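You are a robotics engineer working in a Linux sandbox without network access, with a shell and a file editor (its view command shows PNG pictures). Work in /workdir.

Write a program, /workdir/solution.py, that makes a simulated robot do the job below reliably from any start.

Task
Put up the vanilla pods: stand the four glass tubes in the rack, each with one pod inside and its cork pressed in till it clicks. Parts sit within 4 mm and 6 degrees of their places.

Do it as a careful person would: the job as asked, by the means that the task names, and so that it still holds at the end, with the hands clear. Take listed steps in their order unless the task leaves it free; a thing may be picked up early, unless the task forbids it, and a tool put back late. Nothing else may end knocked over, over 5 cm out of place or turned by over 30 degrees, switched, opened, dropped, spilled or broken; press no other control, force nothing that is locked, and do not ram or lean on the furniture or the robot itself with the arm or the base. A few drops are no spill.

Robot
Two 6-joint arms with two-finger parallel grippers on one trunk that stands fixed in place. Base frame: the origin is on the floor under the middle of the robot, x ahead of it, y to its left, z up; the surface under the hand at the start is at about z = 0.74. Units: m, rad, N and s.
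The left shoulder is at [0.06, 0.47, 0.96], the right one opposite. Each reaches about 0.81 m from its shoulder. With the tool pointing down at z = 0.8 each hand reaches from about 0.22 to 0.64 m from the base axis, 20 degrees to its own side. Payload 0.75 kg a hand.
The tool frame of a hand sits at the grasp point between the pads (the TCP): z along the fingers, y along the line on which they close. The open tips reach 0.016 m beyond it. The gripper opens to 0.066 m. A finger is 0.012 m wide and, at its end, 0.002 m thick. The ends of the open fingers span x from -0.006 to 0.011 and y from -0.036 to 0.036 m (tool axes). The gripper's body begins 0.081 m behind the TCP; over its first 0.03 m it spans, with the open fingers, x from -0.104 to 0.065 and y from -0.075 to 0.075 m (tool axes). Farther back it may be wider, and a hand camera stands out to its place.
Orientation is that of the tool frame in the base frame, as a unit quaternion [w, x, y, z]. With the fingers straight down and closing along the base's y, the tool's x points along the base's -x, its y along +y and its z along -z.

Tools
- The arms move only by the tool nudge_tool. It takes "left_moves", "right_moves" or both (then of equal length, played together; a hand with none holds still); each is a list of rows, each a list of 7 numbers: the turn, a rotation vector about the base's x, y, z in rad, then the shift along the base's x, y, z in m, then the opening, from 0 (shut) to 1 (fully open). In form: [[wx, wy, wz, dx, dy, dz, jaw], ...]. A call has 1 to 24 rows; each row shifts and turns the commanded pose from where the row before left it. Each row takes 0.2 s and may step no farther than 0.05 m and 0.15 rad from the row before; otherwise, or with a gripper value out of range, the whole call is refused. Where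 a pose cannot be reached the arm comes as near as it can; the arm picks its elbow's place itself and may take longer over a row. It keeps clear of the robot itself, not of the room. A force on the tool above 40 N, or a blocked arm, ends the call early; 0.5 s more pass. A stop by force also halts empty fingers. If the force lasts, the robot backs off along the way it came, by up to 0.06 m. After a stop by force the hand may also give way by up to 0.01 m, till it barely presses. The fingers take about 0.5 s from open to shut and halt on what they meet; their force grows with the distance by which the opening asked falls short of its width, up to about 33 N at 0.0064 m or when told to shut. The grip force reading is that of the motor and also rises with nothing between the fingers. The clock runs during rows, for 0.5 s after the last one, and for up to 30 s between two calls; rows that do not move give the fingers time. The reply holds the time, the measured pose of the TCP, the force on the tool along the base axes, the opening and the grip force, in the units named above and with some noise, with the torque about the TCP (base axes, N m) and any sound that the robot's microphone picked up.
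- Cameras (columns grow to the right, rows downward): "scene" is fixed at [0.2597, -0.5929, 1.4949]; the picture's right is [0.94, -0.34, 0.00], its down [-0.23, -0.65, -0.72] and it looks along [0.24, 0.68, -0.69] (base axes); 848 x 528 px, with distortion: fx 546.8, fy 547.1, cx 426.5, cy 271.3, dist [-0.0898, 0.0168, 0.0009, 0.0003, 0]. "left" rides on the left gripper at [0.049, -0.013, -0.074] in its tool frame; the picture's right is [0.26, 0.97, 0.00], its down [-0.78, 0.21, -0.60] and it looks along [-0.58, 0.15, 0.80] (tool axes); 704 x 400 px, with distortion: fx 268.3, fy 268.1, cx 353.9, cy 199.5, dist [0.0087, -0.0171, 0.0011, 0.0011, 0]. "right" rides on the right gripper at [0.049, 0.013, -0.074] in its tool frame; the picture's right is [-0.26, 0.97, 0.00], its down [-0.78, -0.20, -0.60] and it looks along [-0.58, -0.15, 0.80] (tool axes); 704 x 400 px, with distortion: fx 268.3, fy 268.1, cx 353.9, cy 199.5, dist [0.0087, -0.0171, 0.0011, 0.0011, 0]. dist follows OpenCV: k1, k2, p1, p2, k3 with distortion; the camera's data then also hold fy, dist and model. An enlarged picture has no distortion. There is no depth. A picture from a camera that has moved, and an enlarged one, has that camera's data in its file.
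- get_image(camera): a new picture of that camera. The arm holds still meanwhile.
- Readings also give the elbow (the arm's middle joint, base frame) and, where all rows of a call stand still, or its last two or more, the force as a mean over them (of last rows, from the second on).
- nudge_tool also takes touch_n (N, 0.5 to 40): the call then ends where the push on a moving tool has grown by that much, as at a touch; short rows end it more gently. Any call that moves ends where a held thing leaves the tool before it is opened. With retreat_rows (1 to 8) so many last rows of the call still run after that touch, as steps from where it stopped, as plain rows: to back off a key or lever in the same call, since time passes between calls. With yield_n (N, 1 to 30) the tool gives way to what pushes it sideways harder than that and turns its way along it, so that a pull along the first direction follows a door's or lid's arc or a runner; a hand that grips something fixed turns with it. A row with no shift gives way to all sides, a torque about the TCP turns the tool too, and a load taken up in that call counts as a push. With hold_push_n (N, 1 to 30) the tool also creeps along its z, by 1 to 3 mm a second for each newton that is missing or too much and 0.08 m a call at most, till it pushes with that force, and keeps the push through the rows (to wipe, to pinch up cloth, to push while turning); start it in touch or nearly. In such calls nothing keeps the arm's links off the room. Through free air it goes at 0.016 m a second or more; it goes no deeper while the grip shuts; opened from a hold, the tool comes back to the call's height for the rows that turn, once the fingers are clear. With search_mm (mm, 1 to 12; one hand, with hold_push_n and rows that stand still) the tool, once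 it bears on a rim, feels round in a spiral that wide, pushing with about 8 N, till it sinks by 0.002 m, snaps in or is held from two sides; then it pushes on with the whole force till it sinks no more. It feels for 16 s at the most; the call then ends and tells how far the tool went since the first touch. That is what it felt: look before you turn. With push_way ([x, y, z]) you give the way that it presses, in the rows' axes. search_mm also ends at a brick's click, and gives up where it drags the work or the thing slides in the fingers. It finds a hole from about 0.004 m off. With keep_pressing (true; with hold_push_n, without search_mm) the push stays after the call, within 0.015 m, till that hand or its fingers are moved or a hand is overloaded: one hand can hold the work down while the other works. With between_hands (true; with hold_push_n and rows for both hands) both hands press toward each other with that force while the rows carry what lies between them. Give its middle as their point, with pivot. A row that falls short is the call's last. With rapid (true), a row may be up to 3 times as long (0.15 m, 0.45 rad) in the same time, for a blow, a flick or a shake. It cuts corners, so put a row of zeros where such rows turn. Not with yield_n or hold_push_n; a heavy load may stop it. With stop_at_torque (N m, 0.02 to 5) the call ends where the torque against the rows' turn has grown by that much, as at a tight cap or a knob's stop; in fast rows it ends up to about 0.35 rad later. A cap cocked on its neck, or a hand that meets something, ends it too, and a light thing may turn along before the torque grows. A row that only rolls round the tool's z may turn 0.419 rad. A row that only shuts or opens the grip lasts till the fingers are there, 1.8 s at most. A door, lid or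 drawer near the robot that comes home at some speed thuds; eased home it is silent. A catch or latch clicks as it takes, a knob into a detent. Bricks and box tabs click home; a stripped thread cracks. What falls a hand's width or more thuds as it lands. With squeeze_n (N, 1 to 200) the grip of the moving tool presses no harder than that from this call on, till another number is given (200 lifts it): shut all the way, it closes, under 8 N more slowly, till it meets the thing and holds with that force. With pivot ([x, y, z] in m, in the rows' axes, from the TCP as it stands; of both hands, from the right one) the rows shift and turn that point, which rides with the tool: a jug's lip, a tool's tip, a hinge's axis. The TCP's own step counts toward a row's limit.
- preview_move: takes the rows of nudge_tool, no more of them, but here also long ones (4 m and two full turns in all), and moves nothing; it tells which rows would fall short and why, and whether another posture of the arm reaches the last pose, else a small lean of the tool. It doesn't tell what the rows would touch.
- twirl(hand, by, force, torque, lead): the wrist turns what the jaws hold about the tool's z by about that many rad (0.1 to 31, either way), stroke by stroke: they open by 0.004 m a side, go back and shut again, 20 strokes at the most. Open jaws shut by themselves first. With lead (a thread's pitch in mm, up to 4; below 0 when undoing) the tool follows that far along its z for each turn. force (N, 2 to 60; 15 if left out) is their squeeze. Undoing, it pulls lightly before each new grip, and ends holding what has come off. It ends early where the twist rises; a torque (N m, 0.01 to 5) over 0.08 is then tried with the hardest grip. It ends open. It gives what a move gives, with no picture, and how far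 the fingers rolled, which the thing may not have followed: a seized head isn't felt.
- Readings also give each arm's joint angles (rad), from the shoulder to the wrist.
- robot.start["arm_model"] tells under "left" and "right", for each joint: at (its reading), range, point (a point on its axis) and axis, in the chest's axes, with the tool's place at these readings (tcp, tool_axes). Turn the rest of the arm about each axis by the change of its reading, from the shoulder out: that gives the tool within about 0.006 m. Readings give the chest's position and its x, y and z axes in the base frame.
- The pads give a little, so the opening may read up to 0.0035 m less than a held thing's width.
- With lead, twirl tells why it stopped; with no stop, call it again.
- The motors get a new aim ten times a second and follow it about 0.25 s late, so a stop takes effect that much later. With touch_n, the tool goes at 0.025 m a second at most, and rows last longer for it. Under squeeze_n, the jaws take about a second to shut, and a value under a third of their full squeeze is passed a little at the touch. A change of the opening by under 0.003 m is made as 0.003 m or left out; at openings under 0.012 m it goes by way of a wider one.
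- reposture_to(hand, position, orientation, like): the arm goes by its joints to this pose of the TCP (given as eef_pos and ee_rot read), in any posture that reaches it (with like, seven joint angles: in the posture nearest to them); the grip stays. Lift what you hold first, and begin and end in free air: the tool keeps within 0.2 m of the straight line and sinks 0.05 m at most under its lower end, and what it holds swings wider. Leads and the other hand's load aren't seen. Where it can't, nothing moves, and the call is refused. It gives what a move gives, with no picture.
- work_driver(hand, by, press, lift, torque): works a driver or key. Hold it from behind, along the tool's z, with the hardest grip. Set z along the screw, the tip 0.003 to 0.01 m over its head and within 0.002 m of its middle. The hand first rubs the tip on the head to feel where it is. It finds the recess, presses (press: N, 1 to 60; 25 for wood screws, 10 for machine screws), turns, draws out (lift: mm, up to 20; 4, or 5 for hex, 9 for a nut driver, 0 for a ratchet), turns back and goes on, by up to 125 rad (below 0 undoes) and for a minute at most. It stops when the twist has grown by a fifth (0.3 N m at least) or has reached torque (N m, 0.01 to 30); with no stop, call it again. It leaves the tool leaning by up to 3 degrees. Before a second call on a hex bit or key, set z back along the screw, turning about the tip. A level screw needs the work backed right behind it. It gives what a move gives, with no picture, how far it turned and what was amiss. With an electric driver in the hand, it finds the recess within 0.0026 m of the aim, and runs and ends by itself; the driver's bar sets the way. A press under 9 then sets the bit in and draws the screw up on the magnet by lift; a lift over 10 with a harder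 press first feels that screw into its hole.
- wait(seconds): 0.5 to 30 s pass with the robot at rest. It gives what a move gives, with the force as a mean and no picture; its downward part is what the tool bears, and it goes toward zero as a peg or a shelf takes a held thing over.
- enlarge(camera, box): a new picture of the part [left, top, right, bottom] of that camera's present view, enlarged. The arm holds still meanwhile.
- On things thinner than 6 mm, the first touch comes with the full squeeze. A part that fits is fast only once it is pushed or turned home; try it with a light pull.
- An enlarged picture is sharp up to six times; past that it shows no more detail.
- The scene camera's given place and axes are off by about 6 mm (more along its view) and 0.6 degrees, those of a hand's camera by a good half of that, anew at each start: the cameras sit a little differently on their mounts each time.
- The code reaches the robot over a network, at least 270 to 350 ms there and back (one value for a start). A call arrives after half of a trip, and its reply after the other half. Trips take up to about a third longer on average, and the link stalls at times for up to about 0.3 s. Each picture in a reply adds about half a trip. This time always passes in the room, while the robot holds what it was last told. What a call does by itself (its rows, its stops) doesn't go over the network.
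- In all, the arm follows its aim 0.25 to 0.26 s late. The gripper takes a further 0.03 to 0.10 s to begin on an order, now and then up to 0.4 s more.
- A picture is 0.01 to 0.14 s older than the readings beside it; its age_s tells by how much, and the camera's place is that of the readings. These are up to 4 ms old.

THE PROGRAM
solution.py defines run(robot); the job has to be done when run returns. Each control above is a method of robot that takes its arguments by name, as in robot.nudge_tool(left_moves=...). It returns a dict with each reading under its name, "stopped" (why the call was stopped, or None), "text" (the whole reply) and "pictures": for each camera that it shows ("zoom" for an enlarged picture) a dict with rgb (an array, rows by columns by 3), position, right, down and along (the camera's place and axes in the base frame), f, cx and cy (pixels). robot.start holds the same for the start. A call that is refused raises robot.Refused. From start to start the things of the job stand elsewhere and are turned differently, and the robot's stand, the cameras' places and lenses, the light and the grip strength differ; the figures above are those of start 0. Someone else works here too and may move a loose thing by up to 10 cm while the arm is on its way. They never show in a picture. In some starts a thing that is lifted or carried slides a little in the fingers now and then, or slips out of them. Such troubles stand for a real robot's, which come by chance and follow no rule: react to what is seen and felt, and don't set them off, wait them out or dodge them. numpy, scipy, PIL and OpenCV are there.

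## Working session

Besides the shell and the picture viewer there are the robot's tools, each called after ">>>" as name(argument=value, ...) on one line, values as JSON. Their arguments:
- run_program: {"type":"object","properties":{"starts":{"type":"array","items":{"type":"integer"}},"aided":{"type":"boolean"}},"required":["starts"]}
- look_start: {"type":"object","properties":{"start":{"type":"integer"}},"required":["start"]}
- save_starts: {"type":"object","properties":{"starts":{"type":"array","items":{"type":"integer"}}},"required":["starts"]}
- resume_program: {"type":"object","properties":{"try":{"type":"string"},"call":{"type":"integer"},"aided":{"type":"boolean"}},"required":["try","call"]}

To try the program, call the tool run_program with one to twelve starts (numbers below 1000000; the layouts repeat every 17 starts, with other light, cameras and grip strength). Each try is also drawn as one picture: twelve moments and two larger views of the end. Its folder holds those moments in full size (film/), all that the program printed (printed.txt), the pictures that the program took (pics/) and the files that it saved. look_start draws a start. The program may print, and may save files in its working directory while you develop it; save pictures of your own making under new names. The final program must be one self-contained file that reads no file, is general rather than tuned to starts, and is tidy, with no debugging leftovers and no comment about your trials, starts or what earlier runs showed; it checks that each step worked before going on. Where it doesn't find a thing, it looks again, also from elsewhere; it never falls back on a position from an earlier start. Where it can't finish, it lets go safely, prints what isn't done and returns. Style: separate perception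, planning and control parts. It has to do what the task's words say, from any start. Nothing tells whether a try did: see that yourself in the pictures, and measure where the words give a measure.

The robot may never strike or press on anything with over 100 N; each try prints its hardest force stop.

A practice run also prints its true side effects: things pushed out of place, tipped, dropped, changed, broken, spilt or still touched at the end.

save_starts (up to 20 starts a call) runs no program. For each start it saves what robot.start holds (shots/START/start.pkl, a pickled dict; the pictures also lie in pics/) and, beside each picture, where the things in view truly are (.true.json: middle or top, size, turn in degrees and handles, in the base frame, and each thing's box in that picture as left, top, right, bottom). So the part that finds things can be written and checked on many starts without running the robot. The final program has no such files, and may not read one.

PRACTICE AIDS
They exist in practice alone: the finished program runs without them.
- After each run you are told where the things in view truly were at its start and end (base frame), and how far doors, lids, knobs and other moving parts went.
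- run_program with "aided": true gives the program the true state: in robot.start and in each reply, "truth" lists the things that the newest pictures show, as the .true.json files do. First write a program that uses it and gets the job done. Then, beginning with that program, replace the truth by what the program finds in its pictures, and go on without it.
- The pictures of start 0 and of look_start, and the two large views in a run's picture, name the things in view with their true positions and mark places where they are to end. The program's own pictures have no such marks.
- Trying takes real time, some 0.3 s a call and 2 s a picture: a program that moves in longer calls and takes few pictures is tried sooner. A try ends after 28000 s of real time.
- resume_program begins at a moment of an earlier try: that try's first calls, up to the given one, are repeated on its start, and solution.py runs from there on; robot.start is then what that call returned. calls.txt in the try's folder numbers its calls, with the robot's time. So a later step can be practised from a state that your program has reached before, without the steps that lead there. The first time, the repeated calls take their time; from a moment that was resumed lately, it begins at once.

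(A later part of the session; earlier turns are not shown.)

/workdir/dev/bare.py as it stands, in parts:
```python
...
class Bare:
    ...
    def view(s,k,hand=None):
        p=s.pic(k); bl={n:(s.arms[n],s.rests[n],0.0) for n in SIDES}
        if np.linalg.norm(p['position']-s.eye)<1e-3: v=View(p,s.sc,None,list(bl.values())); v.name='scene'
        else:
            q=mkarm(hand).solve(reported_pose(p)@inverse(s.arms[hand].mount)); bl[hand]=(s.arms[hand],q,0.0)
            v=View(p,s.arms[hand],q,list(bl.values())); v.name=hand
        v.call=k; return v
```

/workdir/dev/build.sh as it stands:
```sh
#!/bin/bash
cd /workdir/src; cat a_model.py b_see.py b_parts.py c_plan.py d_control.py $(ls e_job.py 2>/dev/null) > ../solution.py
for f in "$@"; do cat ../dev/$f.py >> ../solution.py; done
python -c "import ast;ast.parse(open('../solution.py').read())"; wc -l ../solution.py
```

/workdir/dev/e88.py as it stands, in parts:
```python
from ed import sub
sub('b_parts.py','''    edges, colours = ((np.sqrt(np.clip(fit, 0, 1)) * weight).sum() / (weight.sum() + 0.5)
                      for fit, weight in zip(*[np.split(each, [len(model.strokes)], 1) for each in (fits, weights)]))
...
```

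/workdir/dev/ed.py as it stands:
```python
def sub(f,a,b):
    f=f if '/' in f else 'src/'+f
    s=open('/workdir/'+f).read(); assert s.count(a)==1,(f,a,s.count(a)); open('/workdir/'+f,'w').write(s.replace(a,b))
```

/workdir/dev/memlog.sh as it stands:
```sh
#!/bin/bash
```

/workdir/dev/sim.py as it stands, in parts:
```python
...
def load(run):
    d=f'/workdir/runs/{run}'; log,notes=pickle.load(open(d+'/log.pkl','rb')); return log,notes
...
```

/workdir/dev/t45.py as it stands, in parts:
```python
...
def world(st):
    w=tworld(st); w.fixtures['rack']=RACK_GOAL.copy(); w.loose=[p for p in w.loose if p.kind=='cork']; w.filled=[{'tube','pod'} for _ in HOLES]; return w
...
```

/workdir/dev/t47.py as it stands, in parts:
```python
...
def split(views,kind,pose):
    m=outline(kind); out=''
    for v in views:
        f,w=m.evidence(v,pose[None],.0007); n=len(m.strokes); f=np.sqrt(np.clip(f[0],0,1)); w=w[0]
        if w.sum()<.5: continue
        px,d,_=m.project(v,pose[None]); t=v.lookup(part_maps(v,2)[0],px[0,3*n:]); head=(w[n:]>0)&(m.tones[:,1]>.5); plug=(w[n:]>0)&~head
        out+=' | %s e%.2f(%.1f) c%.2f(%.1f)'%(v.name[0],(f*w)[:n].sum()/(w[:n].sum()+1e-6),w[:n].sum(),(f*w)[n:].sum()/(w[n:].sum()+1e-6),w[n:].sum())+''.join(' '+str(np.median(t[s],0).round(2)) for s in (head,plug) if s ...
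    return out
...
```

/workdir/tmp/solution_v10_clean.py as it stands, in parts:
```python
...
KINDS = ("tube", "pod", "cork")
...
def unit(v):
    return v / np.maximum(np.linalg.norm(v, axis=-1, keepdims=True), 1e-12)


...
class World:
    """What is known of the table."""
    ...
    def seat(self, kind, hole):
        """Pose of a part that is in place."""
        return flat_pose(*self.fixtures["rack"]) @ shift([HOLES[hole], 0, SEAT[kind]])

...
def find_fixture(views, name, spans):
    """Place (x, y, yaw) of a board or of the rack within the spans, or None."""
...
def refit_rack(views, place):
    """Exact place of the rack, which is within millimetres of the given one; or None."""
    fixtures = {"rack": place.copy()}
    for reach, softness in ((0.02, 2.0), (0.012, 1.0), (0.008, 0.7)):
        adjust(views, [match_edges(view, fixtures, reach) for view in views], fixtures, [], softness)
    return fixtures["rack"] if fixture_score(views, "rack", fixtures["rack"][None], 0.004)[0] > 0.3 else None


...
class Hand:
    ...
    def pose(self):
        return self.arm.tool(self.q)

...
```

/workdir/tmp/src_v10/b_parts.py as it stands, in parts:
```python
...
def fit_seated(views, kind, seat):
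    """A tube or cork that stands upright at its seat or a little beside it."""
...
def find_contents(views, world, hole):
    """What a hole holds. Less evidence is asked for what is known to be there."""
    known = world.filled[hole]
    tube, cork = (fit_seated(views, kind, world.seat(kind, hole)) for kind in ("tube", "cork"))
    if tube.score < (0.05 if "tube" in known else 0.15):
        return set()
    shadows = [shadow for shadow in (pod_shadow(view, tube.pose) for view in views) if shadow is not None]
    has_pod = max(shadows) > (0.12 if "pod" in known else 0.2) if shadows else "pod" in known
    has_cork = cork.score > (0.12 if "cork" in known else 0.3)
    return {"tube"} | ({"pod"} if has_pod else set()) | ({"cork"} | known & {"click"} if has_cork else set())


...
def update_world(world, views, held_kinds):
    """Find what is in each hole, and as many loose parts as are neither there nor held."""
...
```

```bash
cd /workdir/dev && cat > e200.py <<'E'
from ed import sub
sub('b_parts.py','''    known = world.filled[hole]
    tube, cork = (fit_seated(views, kind, world.seat(kind, hole)) for kind in ("tube", "cork"))
    if tube.score < (0.05 if "tube" in known else 0.15):
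        return set()
''','''    known, seat = world.filled[hole], world.seat("tube", hole)
    # From straight above, an empty hole looks like a tube.
    side_views = [view for view in views if unit((view.pose - seat)[:3, 3])[2] < 0.92]
    if not side_views:
        return known
    tube, cork = fit_seated(side_views, "tube", seat), fit_seated(views, "cork", world.seat("cork", hole))
    if tube.score < (0.11 if "tube" in known else 0.2):
        return set()
''')
E
python e200.py; cat > t104.py <<'E'
from bare import *
B=Bare('028_start91'); w=World(dict(B.F))
def test(ks,held=(),hand='left',guess=True):
    views=[B.view(k,hand) for k in ks]
    if guess: w.fixtures['rack']=find_fixture(views[:1],'rack',np.column_stack([[.366,-.01,-.33],[.426,.05,.07]]))
    w.fixtures['rack']=refit_rack(views[:1],w.fixtures['rack']); update_world(w,views,list(held))
    print(ks,w.filled)
    for k in KINDS: print('   ',k,'; '.join('%.2f %s tilt %.0f'%(p.score,(p.pose[:3,3]*1e3).round(),np.degrees(np.arccos(p.pose[2,2]))) for p in w.loose if p.kind==k))
test(range(61,68),guess=False); test(range(95,102)); test([*range(169,176),178,181]); test([*range(223,230),232,235]); test([*range(316,323),325,328])
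E
time python t104.py; python - <<'E'
import json,glob,numpy as np
E={}
for f in glob.glob('/workdir/runs/*/pics/000_scene.json')+glob.glob('/workdir/shots/*/pics/*scene.json'):
    if 'true' in f: continue
    p=np.array(json.load(open(f))['position']); w=p-[.39,.03,.84]; E[f.split('/')[3].split('start')[-1]]=round(float(w[2]/np.linalg.norm(w)),2)
print(len(E),sorted(E.items(),key=lambda e:-e[1])[:12])
E
awk '{if($5>m)m=$5} END{print "max rss",m}' /workdir/tmp/mem.log
```

```text
range(61, 68) [set(), set(), set(), set()]
    tube 0.57 [571. 263. 767.] tilt 90; 0.51 [599. 442. 767.] tilt 90; 0.51 [590. 385. 767.] tilt 90; 0.50 [580. 322. 767.] tilt 90
    pod 0.81 [ 603. -181.  765.] tilt 89; 0.81 [ 604. -129.  764.] tilt 89; 0.80 [ 603. -233.  764.] tilt 89; 0.78 [ 602. -285.  764.] tilt 89
    cork 0.67 [ 434. -151.  754.] tilt 1; 0.63 [ 479. -180.  762.] tilt 2; 0.62 [ 673. -328.  754.] tilt 1; 0.59 [ 377. -302.  754.] tilt 179
range(95, 102) [set(), set(), set(), set()]
    tube 0.56 [571. 263. 767.] tilt 90; 0.51 [590. 385. 767.] tilt 90; 0.51 [599. 442. 767.] tilt 90; 0.46 [580. 322. 767.] tilt 90
    pod 0.80 [ 603. -181.  764.] tilt 89; 0.80 [ 604. -129.  764.] tilt 89; 0.80 [ 603. -233.  764.] tilt 89; 0.78 [ 602. -285.  764.] tilt 89
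    cork 0.68 [ 434. -151.  754.] tilt 1; 0.62 [ 478. -180.  762.] tilt 3; 0.61 [ 673. -328.  753.] tilt 1; 0.58 [ 377. -302.  754.] tilt 179
[169, 170, 171, 172, 173, 174, 175, 178, 181] [set(), set(), set(), set()]
    tube 0.57 [571. 263. 767.] tilt 90; 0.52 [590. 385. 767.] tilt 90; 0.51 [599. 442. 767.] tilt 90; 0.47 [580. 322. 767.] tilt 90
    pod 0.72 [ 338. -158.  741.] tilt 90; 0.60 [ 603. -233.  763.] tilt 89; 0.57 [ 604. -181.  763.] tilt 89; 0.50 [ 604. -129.  763.] tilt 89
    cork 0.64 [ 434. -151.  752.] tilt 1; 0.61 [ 673. -328.  754.] tilt 1; 0.53 [ 479. -180.  761.] tilt 1; 0.46 [ 377. -303.  751.] tilt 180
[223, 224, 225, 226, 227, 228, 229, 232, 235] [set(), set(), set(), {'tube'}]
    tube 0.53 [590. 385. 767.] tilt 90; 0.51 [599. 441. 767.] tilt 90; 0.48 [580. 322. 767.] tilt 90
    pod 0.72 [ 338. -158.  741.] tilt 90; 0.55 [ 604. -181.  763.] tilt 89; 0.55 [ 603. -233.  763.] tilt 89; 0.54 [ 604. -129.  764.] tilt 89
    cork 0.65 [ 434. -151.  753.] tilt 1; 0.55 [ 479. -180.  761.] tilt 1; 0.48 [ 377. -303.  752.] tilt 180; 0.46 [ 674. -329.  752.] tilt 1
[316, 317, 318, 319, 320, 321, 322, 325, 328] [set(), set(), set(), {'tube', 'pod'}]
    tube 0.52 [590. 385. 767.] tilt 90; 0.51 [599. 441. 767.] tilt 90; 0.47 [580. 322. 767.] tilt 90
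    pod 0.76 [ 338. -158.  741.] tilt 90; 0.54 [ 604. -129.  763.] tilt 88; 0.29 [ 267. -499.  743.] tilt 90
    cork 0.64 [ 434. -151.  753.] tilt 1; 0.61 [ 673. -328.  754.] tilt 0; 0.56 [ 479. -181.  761.] tilt 2; 0.47 [ 377. -303.  752.] tilt 180
75 [('91', 0.99), ('12', 0.98), ('83', 0.87), ('47', 0.87), ('49', 0.87), ('68', 0.86), ('77', 0.86), ('19', 0.85), ('56', 0.85), ('57', 0.84), ('52', 0.84), ('35', 0.83)]
max rss 556108
real	2m17.677s
user	2m25.464s
sys	0m2.631s
```

```bash
cd /workdir && awk 'length>120' src/*.py; cp -r src tmp/src_v11 && dev/build.sh && cp solution.py tmp/solution_v11_clean.py && diff tmp/solution_v10_clean.py solution.py; nohup dev/memlog.sh > tmp/mem.log 2>&1 &
sleep 1
```

```text
2388 ../solution.py
1094,1096c1094,1100
<     known = world.filled[hole]
<     tube, cork = (fit_seated(views, kind, world.seat(kind, hole)) for kind in ("tube", "cork"))
<     if tube.score < (0.05 if "tube" in known else 0.15):
---
>     known, seat = world.filled[hole], world.seat("tube", hole)
>     # From straight above, an empty hole looks like a tube.
>     side_views = [view for view in views if unit((view.pose - seat)[:3, 3])[2] < 0.92]
>     if not side_views:
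>         return known
>     tube, cork = fit_seated(side_views, "tube", seat), fit_seated(views, "cork", world.seat("cork", hole))
>     if tube.score < (0.11 if "tube" in known else 0.2):
```

>>> run_program(starts=[91,96,97,98,99,100,101,102,103,104,105])

```text
start 91: the program ran to its end; ended at 1796 s after 666 calls; force stops 0; side effects: none; picture: runs/029_start91/film.png
truly, at the start (base frame, m): tube rack middle [0.563, 0.07, 0.769], turned 32.0 degrees; glass tube middle [0.591, 0.448, 0.767], turned 82.0 degrees; glass tube middle [0.583, 0.392, 0.767], turned 82.0 degrees; glass tube middle [0.573, 0.329, 0.767], turned 82.0 degrees; glass tube middle [0.565, 0.27, 0.767], turned 82.0 degrees; whole vanilla pod middle [0.603, -0.121, 0.764], turned 90.0 degrees; whole vanilla pod middle [0.603, -0.173, 0.764], turned 90.0 degrees; whole vanilla pod middle [0.603, -0.225, 0.764], turned 90.0 degrees; whole vanilla pod middle [0.603, -0.277, 0.764], turned 90.0 degrees; cork middle [0.433, -0.145, 0.753], turned -5.0 degrees; cork middle [0.478, -0.174, 0.763], turned -90.0 degrees; cork middle [0.674, -0.32, 0.753], turned -54.0 degrees; cork middle [0.377, -0.297, 0.753], turned 62.0 degrees; pod board middle [0.568, -0.2, 0.753], turned -90.0 degrees; tube board middle [0.578, 0.361, 0.751], turned -98.0 degrees
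truly, at the end (base frame, m): tube rack middle [0.392, 0.025, 0.769], turned -6.0 degrees; glass tube middle [0.418, 0.022, 0.84], turned 3.0 degrees; glass tube middle [0.47, 0.016, 0.84], turned -9.0 degrees; glass tube middle [0.366, 0.027, 0.84], turned -1.0 degrees; glass tube middle [0.315, 0.033, 0.84], turned -9.0 degrees; whole vanilla pod middle [0.312, 0.035, 0.83], turned 165.0 degrees; whole vanilla pod middle [0.363, 0.024, 0.83], turned -170.0 degrees; whole vanilla pod middle [0.415, 0.021, 0.83], turned 173.0 degrees; whole vanilla pod middle [0.467, 0.014, 0.83], turned 177.0 degrees; cork middle [0.47, 0.016, 0.924], turned 78.0 degrees; cork middle [0.418, 0.022, 0.924], turned -128.0 degrees; cork middle [0.366, 0.027, 0.924], turned -107.0 degrees; cork middle [0.315, 0.033, 0.924], turned -104.0 degrees
All four tubes stand in the rack, each with a pod inside and its cork clicked in.

start 96: the program ran to its end; ended at 1815 s after 688 calls; force stops 0; side effects: none; picture: runs/029_start96/film.png
truly, at the start (base frame, m): tube rack middle [0.54, 0.024, 0.769], turned 130.0 degrees; glass tube middle [0.589, 0.394, 0.767], turned 91.0 degrees; glass tube middle [0.59, 0.337, 0.767], turned 91.0 degrees; glass tube middle [0.59, 0.274, 0.767], turned 91.0 degrees; glass tube middle [0.591, 0.214, 0.767], turned 91.0 degrees; whole vanilla pod middle [0.623, -0.155, 0.764], turned 89.0 degrees; whole vanilla pod middle [0.622, -0.207, 0.764], turned 89.0 degrees; whole vanilla pod middle [0.621, -0.259, 0.764], turned 89.0 degrees; whole vanilla pod middle [0.62, -0.311, 0.764], turned 89.0 degrees; cork middle [0.381, -0.172, 0.752], turned -25.0 degrees; cork middle [0.522, -0.26, 0.762], turned 77.0 degrees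; cork middle [0.486, -0.399, 0.753], turned -73.0 degrees; cork middle [0.4, -0.262, 0.753], turned 176.0 degrees; pod board middle [0.587, -0.234, 0.753], turned -91.0 degrees; tube board middle [0.59, 0.306, 0.751], turned -89.0 degrees
truly, at the end (base frame, m): tube rack middle [0.401, 0.039, 0.769], turned 166.0 degrees; glass tube middle [0.477, 0.02, 0.84], turned 11.0 degrees; glass tube middle [0.427, 0.032, 0.84], turned -19.0 degrees; glass tube middle [0.375, 0.045, 0.84], turned 0.0 degrees; glass tube middle [0.325, 0.057, 0.84], turned -9.0 degrees; whole vanilla pod middle [0.321, 0.058, 0.83], turned -177.0 degrees; whole vanilla pod middle [0.373, 0.045, 0.83], turned 179.0 degrees; whole vanilla pod middle [0.424, 0.033, 0.829], turned 165.0 degrees; whole vanilla pod middle [0.474, 0.018, 0.83], turned 175.0 degrees; cork middle [0.427, 0.032, 0.924], turned -31.0 degrees; cork middle [0.477, 0.02, 0.924], turned 168.0 degrees; cork middle [0.375, 0.045, 0.924], turned 172.0 degrees; cork middle [0.325, 0.057, 0.924], turned -8.0 degrees
All four tubes stand in the rack, each with a pod inside and its cork clicked in.

start 97: the program ran to its end; ended at 1995 s after 750 calls; force stops 0; side effects: none; picture: runs/029_start97/film.png
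truly, at the start (base frame, m): tube rack middle [0.529, 0.074, 0.769], turned -98.0 degrees; glass tube middle [0.59, 0.443, 0.767], turned 91.0 degrees; glass tube middle [0.591, 0.387, 0.767], turned 91.0 degrees; glass tube middle [0.593, 0.323, 0.767], turned 91.0 degrees; glass tube middle [0.594, 0.263, 0.767], turned 91.0 degrees; whole vanilla pod middle [0.608, -0.12, 0.764], turned 85.0 degrees; whole vanilla pod middle [0.603, -0.172, 0.764], turned 85.0 degrees; whole vanilla pod middle [0.599, -0.224, 0.764], turned 85.0 degrees; whole vanilla pod middle [0.594, -0.275, 0.764], turned 85.0 degrees; cork middle [0.507, -0.097, 0.762], turned -11.0 degrees; cork middle [0.476, -0.19, 0.762], turned 112.0 degrees; cork middle [0.614, -0.024, 0.753], turned 78.0 degrees; cork middle [0.431, -0.08, 0.754], turned 77.0 degrees; pod board middle [0.566, -0.195, 0.753], turned -95.0 degrees
truly, at the end (base frame, m): tube rack middle [0.387, 0.027, 0.769], turned -20.0 degrees; glass tube middle [0.46, 0.0, 0.84], turned 13.0 degrees; glass tube middle [0.411, 0.018, 0.84], turned -20.0 degrees; glass tube middle [0.362, 0.036, 0.84], turned -157.0 degrees; glass tube middle [0.314, 0.054, 0.84], turned -30.0 degrees; whole vanilla pod middle [0.312, 0.056, 0.83], turned 172.0 degrees; whole vanilla pod middle [0.36, 0.037, 0.829], turned 173.0 degrees; whole vanilla pod middle [0.408, 0.019, 0.83], turned 169.0 degrees; whole vanilla pod middle [0.458, 0.002, 0.829], turned 144.0 degrees; cork middle [0.411, 0.018, 0.924], turned -12.0 degrees; cork middle [0.46, 0.0, 0.924], turned 74.0 degrees; cork middle [0.314, 0.054, 0.924], turned 10.0 degrees; cork middle [0.362, 0.036, 0.924], turned -86.0 degrees
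Setback: the left arm stopped: stopped in row 8 (left hand): the held thing left the tool; the commanded pose is now the measured one.
Setback: the left arm stopped: stopped in row 6 (left hand): the held thing left the tool; the commanded pose is now the measured one.
All four tubes stand in the rack, each with a pod inside and its cork clicked in.

start 98: the program ran to its end; ended at 1575 s after 627 calls; force stops 0; side effects: none; picture: runs/029_start98/film.png
truly, at the start (base frame, m): tube rack middle [0.584, 0.072, 0.769], turned 5.0 degrees; glass tube middle [0.564, 0.442, 0.767], turned 94.0 degrees; glass tube middle [0.568, 0.385, 0.767], turned 94.0 degrees; glass tube middle [0.572, 0.322, 0.767], turned 94.0 degrees; glass tube middle [0.576, 0.262, 0.767], turned 94.0 degrees; whole vanilla pod middle [0.602, -0.128, 0.764], turned 90.0 degrees; whole vanilla pod middle [0.602, -0.18, 0.764], turned 90.0 degrees; whole vanilla pod middle [0.602, -0.232, 0.764], turned 90.0 degrees; whole vanilla pod middle [0.603, -0.284, 0.764], turned 90.0 degrees; cork middle [0.404, -0.261, 0.754], turned 67.0 degrees; cork middle [0.453, -0.149, 0.762], turned -169.0 degrees; cork middle [0.632, -0.316, 0.762], turned 91.0 degrees; cork middle [0.503, -0.31, 0.762], turned -176.0 degrees; pod board middle [0.567, -0.207, 0.753], turned -90.0 degrees; tube board middle [0.57, 0.354, 0.751], turned -86.0 degrees
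truly, at the end (base frame, m): tube rack middle [0.392, 0.047, 0.769], turned -11.0 degrees; glass tube middle [0.469, 0.032, 0.84], turned 13.0 degrees; glass tube middle [0.417, 0.042, 0.84], turned -16.0 degrees; glass tube middle [0.367, 0.052, 0.84], turned -7.0 degrees; glass tube middle [0.315, 0.061, 0.84], turned -11.0 degrees; whole vanilla pod middle [0.312, 0.06, 0.83], turned 177.0 degrees; whole vanilla pod middle [0.414, 0.04, 0.83], turned 168.0 degrees; whole vanilla pod middle [0.466, 0.032, 0.829], turned -156.0 degrees; whole vanilla pod middle [0.366, 0.056, 0.83], turned 136.0 degrees; cork middle [0.315, 0.061, 0.924], turned -16.0 degrees; cork middle [0.367, 0.052, 0.924], turned -176.0 degrees; cork middle [0.417, 0.042, 0.924], turned 101.0 degrees; cork middle [0.469, 0.032, 0.924], turned -78.0 degrees; tube board middle [0.57, 0.354, 0.751], turned -86.0 degrees
All four tubes stand in the rack, each with a pod inside and its cork clicked in.

start 99: the program ran to its end; ended at 1787 s after 702 calls; force stops 0; side effects: none; picture: runs/029_start99/film.png
truly, at the start (base frame, m): tube rack middle [0.547, 0.226, 0.769], turned -167.0 degrees; glass tube middle [0.605, 0.539, 0.767], turned 88.0 degrees; glass tube middle [0.603, 0.483, 0.767], turned 88.0 degrees; glass tube middle [0.6, 0.42, 0.767], turned 88.0 degrees; glass tube middle [0.598, 0.36, 0.767], turned 88.0 degrees; whole vanilla pod middle [0.569, -0.011, 0.764], turned 98.0 degrees; whole vanilla pod middle [0.576, -0.063, 0.764], turned 98.0 degrees; whole vanilla pod middle [0.584, -0.114, 0.764], turned 98.0 degrees; whole vanilla pod middle [0.591, -0.166, 0.764], turned 98.0 degrees; cork middle [0.493, 0.092, 0.754], turned -59.0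 degrees; cork middle [0.658, -0.216, 0.752], turned -129.0 degrees; cork middle [0.476, -0.11, 0.762], turned -157.0 degrees; cork middle [0.468, -0.185, 0.763], turned -82.0 degrees; tube board middle [0.601, 0.451, 0.751], turned -92.0 degrees
truly, at the end (base frame, m): tube rack middle [0.383, 0.08, 0.769], turned -175.0 degrees; glass tube middle [0.357, 0.077, 0.84], turned 4.0 degrees; glass tube middle [0.46, 0.087, 0.84], turned -17.0 degrees; glass tube middle [0.408, 0.082, 0.84], turned 6.0 degrees; glass tube middle [0.305, 0.073, 0.84], turned -4.0 degrees; whole vanilla pod middle [0.301, 0.074, 0.83], turned 159.0 degrees; whole vanilla pod middle [0.354, 0.079, 0.83], turned 176.0 degrees; whole vanilla pod middle [0.405, 0.084, 0.83], turned 161.0 degrees; whole vanilla pod middle [0.456, 0.086, 0.83], turned -179.0 degrees; cork middle [0.305, 0.073, 0.924], turned 60.0 degrees; cork middle [0.357, 0.077, 0.924], turned 28.0 degrees; cork middle [0.46, 0.087, 0.924], turned 165.0 degrees; cork middle [0.408, 0.082, 0.924], turned -96.0 degrees
Setback: the fingers met something on their way.
All four tubes stand in the rack, each with a pod inside and its cork clicked in.

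start 100: the program ran to its end; ended at 1723 s after 670 calls; force stops 0; side effects: none; picture: runs/029_start100/film.png
truly, at the start (base frame, m): tube rack middle [0.553, 0.071, 0.769], turned 26.0 degrees; glass tube middle [0.604, 0.445, 0.767], turned 80.0 degrees; glass tube middle [0.594, 0.389, 0.767], turned 80.0 degrees; glass tube middle [0.583, 0.326, 0.767], turned 80.0 degrees; glass tube middle [0.573, 0.267, 0.767], turned 80.0 degrees; whole vanilla pod middle [0.597, -0.115, 0.764], turned 93.0 degrees; whole vanilla pod middle [0.6, -0.167, 0.764], turned 93.0 degrees; whole vanilla pod middle [0.603, -0.219, 0.764], turned 93.0 degrees; whole vanilla pod middle [0.606, -0.271, 0.764], turned 93.0 degrees; cork middle [0.494, -0.129, 0.762], turned 104.0 degrees; cork middle [0.475, -0.175, 0.763], turned -87.0 degrees; cork middle [0.45, -0.261, 0.762], turned 21.0 degrees; cork middle [0.482, -0.323, 0.752], turned -154.0 degrees; pod board middle [0.567, -0.196, 0.753], turned -87.0 degrees; tube board middle [0.589, 0.358, 0.751], turned -100.0 degrees
truly, at the end (base frame, m): tube rack middle [0.41, 0.035, 0.769], turned -9.0 degrees; glass tube middle [0.385, 0.039, 0.84], turned -9.0 degrees; glass tube middle [0.486, 0.023, 0.84], turned -5.0 degrees; glass tube middle [0.435, 0.031, 0.84], turned -3.0 degrees; glass tube middle [0.333, 0.047, 0.84], turned -11.0 degrees; whole vanilla pod middle [0.33, 0.046, 0.829], turned 171.0 degrees; whole vanilla pod middle [0.381, 0.037, 0.83], turned 178.0 degrees; whole vanilla pod middle [0.432, 0.033, 0.83], turned 169.0 degrees; whole vanilla pod middle [0.484, 0.023, 0.829], turned 178.0 degrees; cork middle [0.385, 0.039, 0.924], turned 178.0 degrees; cork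 middle [0.333, 0.047, 0.924], turned -109.0 degrees; cork middle [0.486, 0.023, 0.924], turned -44.0 degrees; cork middle [0.435, 0.031, 0.924], turned 15.0 degrees
All four tubes stand in the rack, each with a pod inside and its cork clicked in.

start 101: the program ran to its end; ended at 1800 s after 679 calls; force stops 0; side effects: none; picture: runs/029_start101/film.png
truly, at the start (base frame, m): tube rack middle [0.567, 0.02, 0.769], turned -119.0 degrees; glass tube middle [0.558, 0.393, 0.767], turned 90.0 degrees; glass tube middle [0.558, 0.337, 0.767], turned 90.0 degrees; glass tube middle [0.558, 0.273, 0.767], turned 90.0 degrees; glass tube middle [0.558, 0.213, 0.767], turned 90.0 degrees; whole vanilla pod middle [0.599, -0.173, 0.764], turned 94.0 degrees; whole vanilla pod middle [0.603, -0.225, 0.764], turned 94.0 degrees; whole vanilla pod middle [0.607, -0.276, 0.764], turned 94.0 degrees; whole vanilla pod middle [0.61, -0.328, 0.764], turned 94.0 degrees; cork middle [0.476, -0.16, 0.762], turned 80.0 degrees; cork middle [0.45, -0.241, 0.762], turned -88.0 degrees; cork middle [0.46, -0.292, 0.762], turned -12.0 degrees; cork middle [0.575, -0.417, 0.753], turned -7.0 degrees; pod board middle [0.57, -0.254, 0.753], turned -86.0 degrees; tube board middle [0.558, 0.305, 0.751], turned -90.0 degrees
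truly, at the end (base frame, m): tube rack middle [0.389, 0.031, 0.769], turned 173.0 degrees; glass tube middle [0.466, 0.022, 0.84], turned 7.0 degrees; glass tube middle [0.414, 0.028, 0.84], turned -22.0 degrees; glass tube middle [0.363, 0.034, 0.84], turned -11.0 degrees; glass tube middle [0.311, 0.04, 0.84], turned -13.0 degrees; whole vanilla pod middle [0.307, 0.042, 0.83], turned -172.0 degrees; whole vanilla pod middle [0.359, 0.034, 0.83], turned -176.0 degrees; whole vanilla pod middle [0.411, 0.028, 0.83], turned -177.0 degrees; whole vanilla pod middle [0.463, 0.024, 0.83], turned 174.0 degrees; cork middle [0.466, 0.022, 0.924], turned 34.0 degrees; cork middle [0.414, 0.028, 0.924], turned -177.0 degrees; cork middle [0.363, 0.034, 0.924], turned -161.0 degrees; cork middle [0.311, 0.04, 0.924], turned 72.0 degrees
All four tubes stand in the rack, each with a pod inside and its cork clicked in.

start 102: the program ran to its end; ended at 1791 s after 675 calls; force stops 0; side effects: none; picture: runs/029_start102/film.png
truly, at the start (base frame, m): tube rack middle [0.553, 0.194, 0.769], turned 176.0 degrees; glass tube middle [0.566, 0.492, 0.767], turned 95.0 degrees; glass tube middle [0.571, 0.436, 0.767], turned 95.0 degrees; glass tube middle [0.576, 0.373, 0.767], turned 95.0 degrees; glass tube middle [0.582, 0.313, 0.767], turned 95.0 degrees; whole vanilla pod middle [0.61, -0.067, 0.764], turned 90.0 degrees; whole vanilla pod middle [0.61, -0.119, 0.764], turned 90.0 degrees; whole vanilla pod middle [0.611, -0.171, 0.764], turned 90.0 degrees; whole vanilla pod middle [0.611, -0.223, 0.764], turned 90.0 degrees; cork middle [0.461, -0.047, 0.762], turned 89.0 degrees; cork middle [0.562, -0.309, 0.753], turned 109.0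 degrees; cork middle [0.486, -0.096, 0.762], turned 75.0 degrees; cork middle [0.486, -0.224, 0.763], turned -90.0 degrees; pod board middle [0.576, -0.146, 0.753], turned -90.0 degrees
truly, at the end (base frame, m): tube rack middle [0.4, 0.055, 0.769], turned 173.0 degrees; glass tube middle [0.477, 0.045, 0.84], turned 7.0 degrees; glass tube middle [0.425, 0.051, 0.84], turned -16.0 degrees; glass tube middle [0.373, 0.059, 0.84], turned -8.0 degrees; glass tube middle [0.322, 0.065, 0.84], turned -10.0 degrees; whole vanilla pod middle [0.319, 0.067, 0.83], turned 152.0 degrees; whole vanilla pod middle [0.371, 0.061, 0.83], turned 144.0 degrees; whole vanilla pod middle [0.422, 0.052, 0.83], turned 173.0 degrees; whole vanilla pod middle [0.474, 0.044, 0.83], turned 174.0 degrees; cork middle [0.425, 0.051, 0.924], turned 43.0 degrees; cork middle [0.322, 0.065, 0.924], turned 9.0 degrees; cork middle [0.477, 0.045, 0.924], turned 37.0 degrees; cork middle [0.373, 0.059, 0.924], turned -6.0 degrees; tube board middle [0.573, 0.405, 0.751], turned -85.0 degrees
All four tubes stand in the rack, each with a pod inside and its cork clicked in.

start 103: the program ran to its end; ended at 1956 s after 736 calls; force stops 0; side effects: none; picture: runs/029_start103/film.png
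truly, at the start (base frame, m): tube rack middle [0.557, 0.077, 0.769], turned -141.0 degrees; glass tube middle [0.578, 0.442, 0.767], turned 86.0 degrees; glass tube middle [0.574, 0.386, 0.767], turned 86.0 degrees; glass tube middle [0.569, 0.323, 0.767], turned 86.0 degrees; glass tube middle [0.564, 0.263, 0.767], turned 86.0 degrees; whole vanilla pod middle [0.603, -0.121, 0.764], turned 90.0 degrees; whole vanilla pod middle [0.603, -0.173, 0.764], turned 90.0 degrees; whole vanilla pod middle [0.603, -0.225, 0.764], turned 90.0 degrees; whole vanilla pod middle [0.603, -0.277, 0.764], turned 90.0 degrees; cork middle [0.501, -0.047, 0.753], turned -90.0 degrees; cork middle [0.477, -0.254, 0.762], turned -15.0 degrees; cork middle [0.581, -0.321, 0.753], turned 97.0 degrees; cork middle [0.452, -0.32, 0.753], turned -175.0 degrees
truly, at the end (base frame, m): tube rack middle [0.393, 0.042, 0.769], turned 169.0 degrees; glass tube middle [0.469, 0.026, 0.84], turned 3.0 degrees; glass tube middle [0.418, 0.036, 0.84], turned -16.0 degrees; glass tube middle [0.367, 0.047, 0.84], turned -7.0 degrees; glass tube middle [0.317, 0.057, 0.84], turned -14.0 degrees; whole vanilla pod middle [0.314, 0.055, 0.83], turned 176.0 degrees; whole vanilla pod middle [0.363, 0.045, 0.83], turned -167.0 degrees; whole vanilla pod middle [0.465, 0.026, 0.83], turned 168.0 degrees; whole vanilla pod middle [0.414, 0.035, 0.83], turned -172.0 degrees; cork middle [0.317, 0.057, 0.924], turned 149.0 degrees; cork middle [0.469, 0.026, 0.924], turned -45.0 degrees; cork middle [0.418, 0.036, 0.924], turned 69.0 degrees; cork middle [0.367, 0.047, 0.924], turned 121.0 degrees
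All four tubes stand in the rack, each with a pod inside and its cork clicked in.

start 104: the program ran to its end; ended at 1922 s after 726 calls; force stops 0; side effects: none; picture: runs/029_start104/film.png
truly, at the start (base frame, m): tube rack middle [0.554, -0.02, 0.769], turned -16.0 degrees; glass tube middle [0.56, 0.391, 0.767], turned 87.0 degrees; glass tube middle [0.557, 0.335, 0.767], turned 87.0 degrees; glass tube middle [0.554, 0.271, 0.767], turned 87.0 degrees; glass tube middle [0.551, 0.211, 0.767], turned 87.0 degrees; whole vanilla pod middle [0.612, -0.165, 0.764], turned 93.0 degrees; whole vanilla pod middle [0.615, -0.217, 0.764], turned 93.0 degrees; whole vanilla pod middle [0.618, -0.269, 0.764], turned 93.0 degrees; whole vanilla pod middle [0.62, -0.321, 0.764], turned 93.0 degrees; cork middle [0.507, -0.121, 0.754], turned -1.0 degrees; cork middle [0.386, -0.178, 0.753], turned -72.0 degrees; cork middle [0.515, -0.236, 0.762], turned -71.0 degrees; cork middle [0.409, -0.279, 0.753], turned -12.0 degrees; pod board middle [0.581, -0.246, 0.753], turned -87.0 degrees; tube board middle [0.555, 0.303, 0.751], turned -93.0 degrees
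truly, at the end (base frame, m): tube rack middle [0.398, 0.028, 0.769], turned -12.0 degrees; glass tube middle [0.474, 0.011, 0.84], turned 14.0 degrees; glass tube middle [0.423, 0.022, 0.84], turned -17.0 degrees; glass tube middle [0.372, 0.034, 0.84], turned -5.0 degrees; glass tube middle [0.322, 0.044, 0.84], turned -13.0 degrees; whole vanilla pod middle [0.318, 0.046, 0.83], turned -177.0 degrees; whole vanilla pod middle [0.42, 0.024, 0.83], turned 168.0 degrees; whole vanilla pod middle [0.368, 0.035, 0.83], turned -173.0 degrees; whole vanilla pod middle [0.47, 0.011, 0.83], turned 179.0 degrees; cork middle [0.423, 0.022, 0.924], turned 69.0 degrees; cork middle [0.372, 0.034, 0.924], turned 56.0 degrees; cork middle [0.474, 0.011, 0.924], turned 11.0 degrees; cork middle [0.322, 0.044, 0.924], turned -19.0 degrees
All four tubes stand in the rack, each with a pod inside and its cork clicked in.

start 105: the program ran to its end; ended at 1937 s after 722 calls; force stops 0; side effects: none; picture: runs/029_start105/film.png
truly, at the start (base frame, m): tube rack middle [0.617, 0.069, 0.769], turned 65.0 degrees; glass tube middle [0.574, 0.447, 0.767], turned 94.0 degrees; glass tube middle [0.579, 0.391, 0.767], turned 94.0 degrees; glass tube middle [0.583, 0.327, 0.767], turned 94.0 degrees; glass tube middle [0.588, 0.267, 0.767], turned 94.0 degrees; whole vanilla pod middle [0.6, -0.121, 0.764], turned 93.0 degrees; whole vanilla pod middle [0.603, -0.173, 0.764], turned 93.0 degrees; whole vanilla pod middle [0.605, -0.225, 0.764], turned 93.0 degrees; whole vanilla pod middle [0.608, -0.277, 0.764], turned 93.0 degrees; cork middle [0.437, -0.285, 0.753], turned -165.0 degrees; cork middle [0.447, -0.18, 0.762], turned 147.0 degrees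; cork middle [0.481, -0.233, 0.763], turned -87.0 degrees; cork middle [0.526, -0.368, 0.753], turned 173.0 degrees; pod board middle [0.569, -0.202, 0.753], turned -87.0 degrees; tube board middle [0.581, 0.359, 0.751], turned -86.0 degrees
truly, at the end (base frame, m): tube rack middle [0.394, 0.027, 0.769], turned -9.0 degrees; glass tube middle [0.419, 0.023, 0.84], turned 6.0 degrees; glass tube middle [0.471, 0.016, 0.84], turned -5.0 degrees; glass tube middle [0.317, 0.039, 0.84], turned -11.0 degrees; glass tube middle [0.368, 0.031, 0.84], turned 0.0 degrees; whole vanilla pod middle [0.315, 0.041, 0.83], turned 149.0 degrees; whole vanilla pod middle [0.365, 0.029, 0.83], turned -152.0 degrees; whole vanilla pod middle [0.417, 0.021, 0.83], turned -149.0 degrees; whole vanilla pod middle [0.468, 0.017, 0.83], turned 144.0 degrees; cork middle [0.419, 0.023, 0.924], turned 35.0 degrees; cork middle [0.471, 0.016, 0.924], turned -139.0 degrees; cork middle [0.368, 0.031, 0.924], turned 41.0 degrees; cork middle [0.317, 0.039, 0.924], turned -108.0 degrees
Setback: the cork is not seen in the fingers.
All four tubes stand in the rack, each with a pod inside and its cork clicked in.
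```

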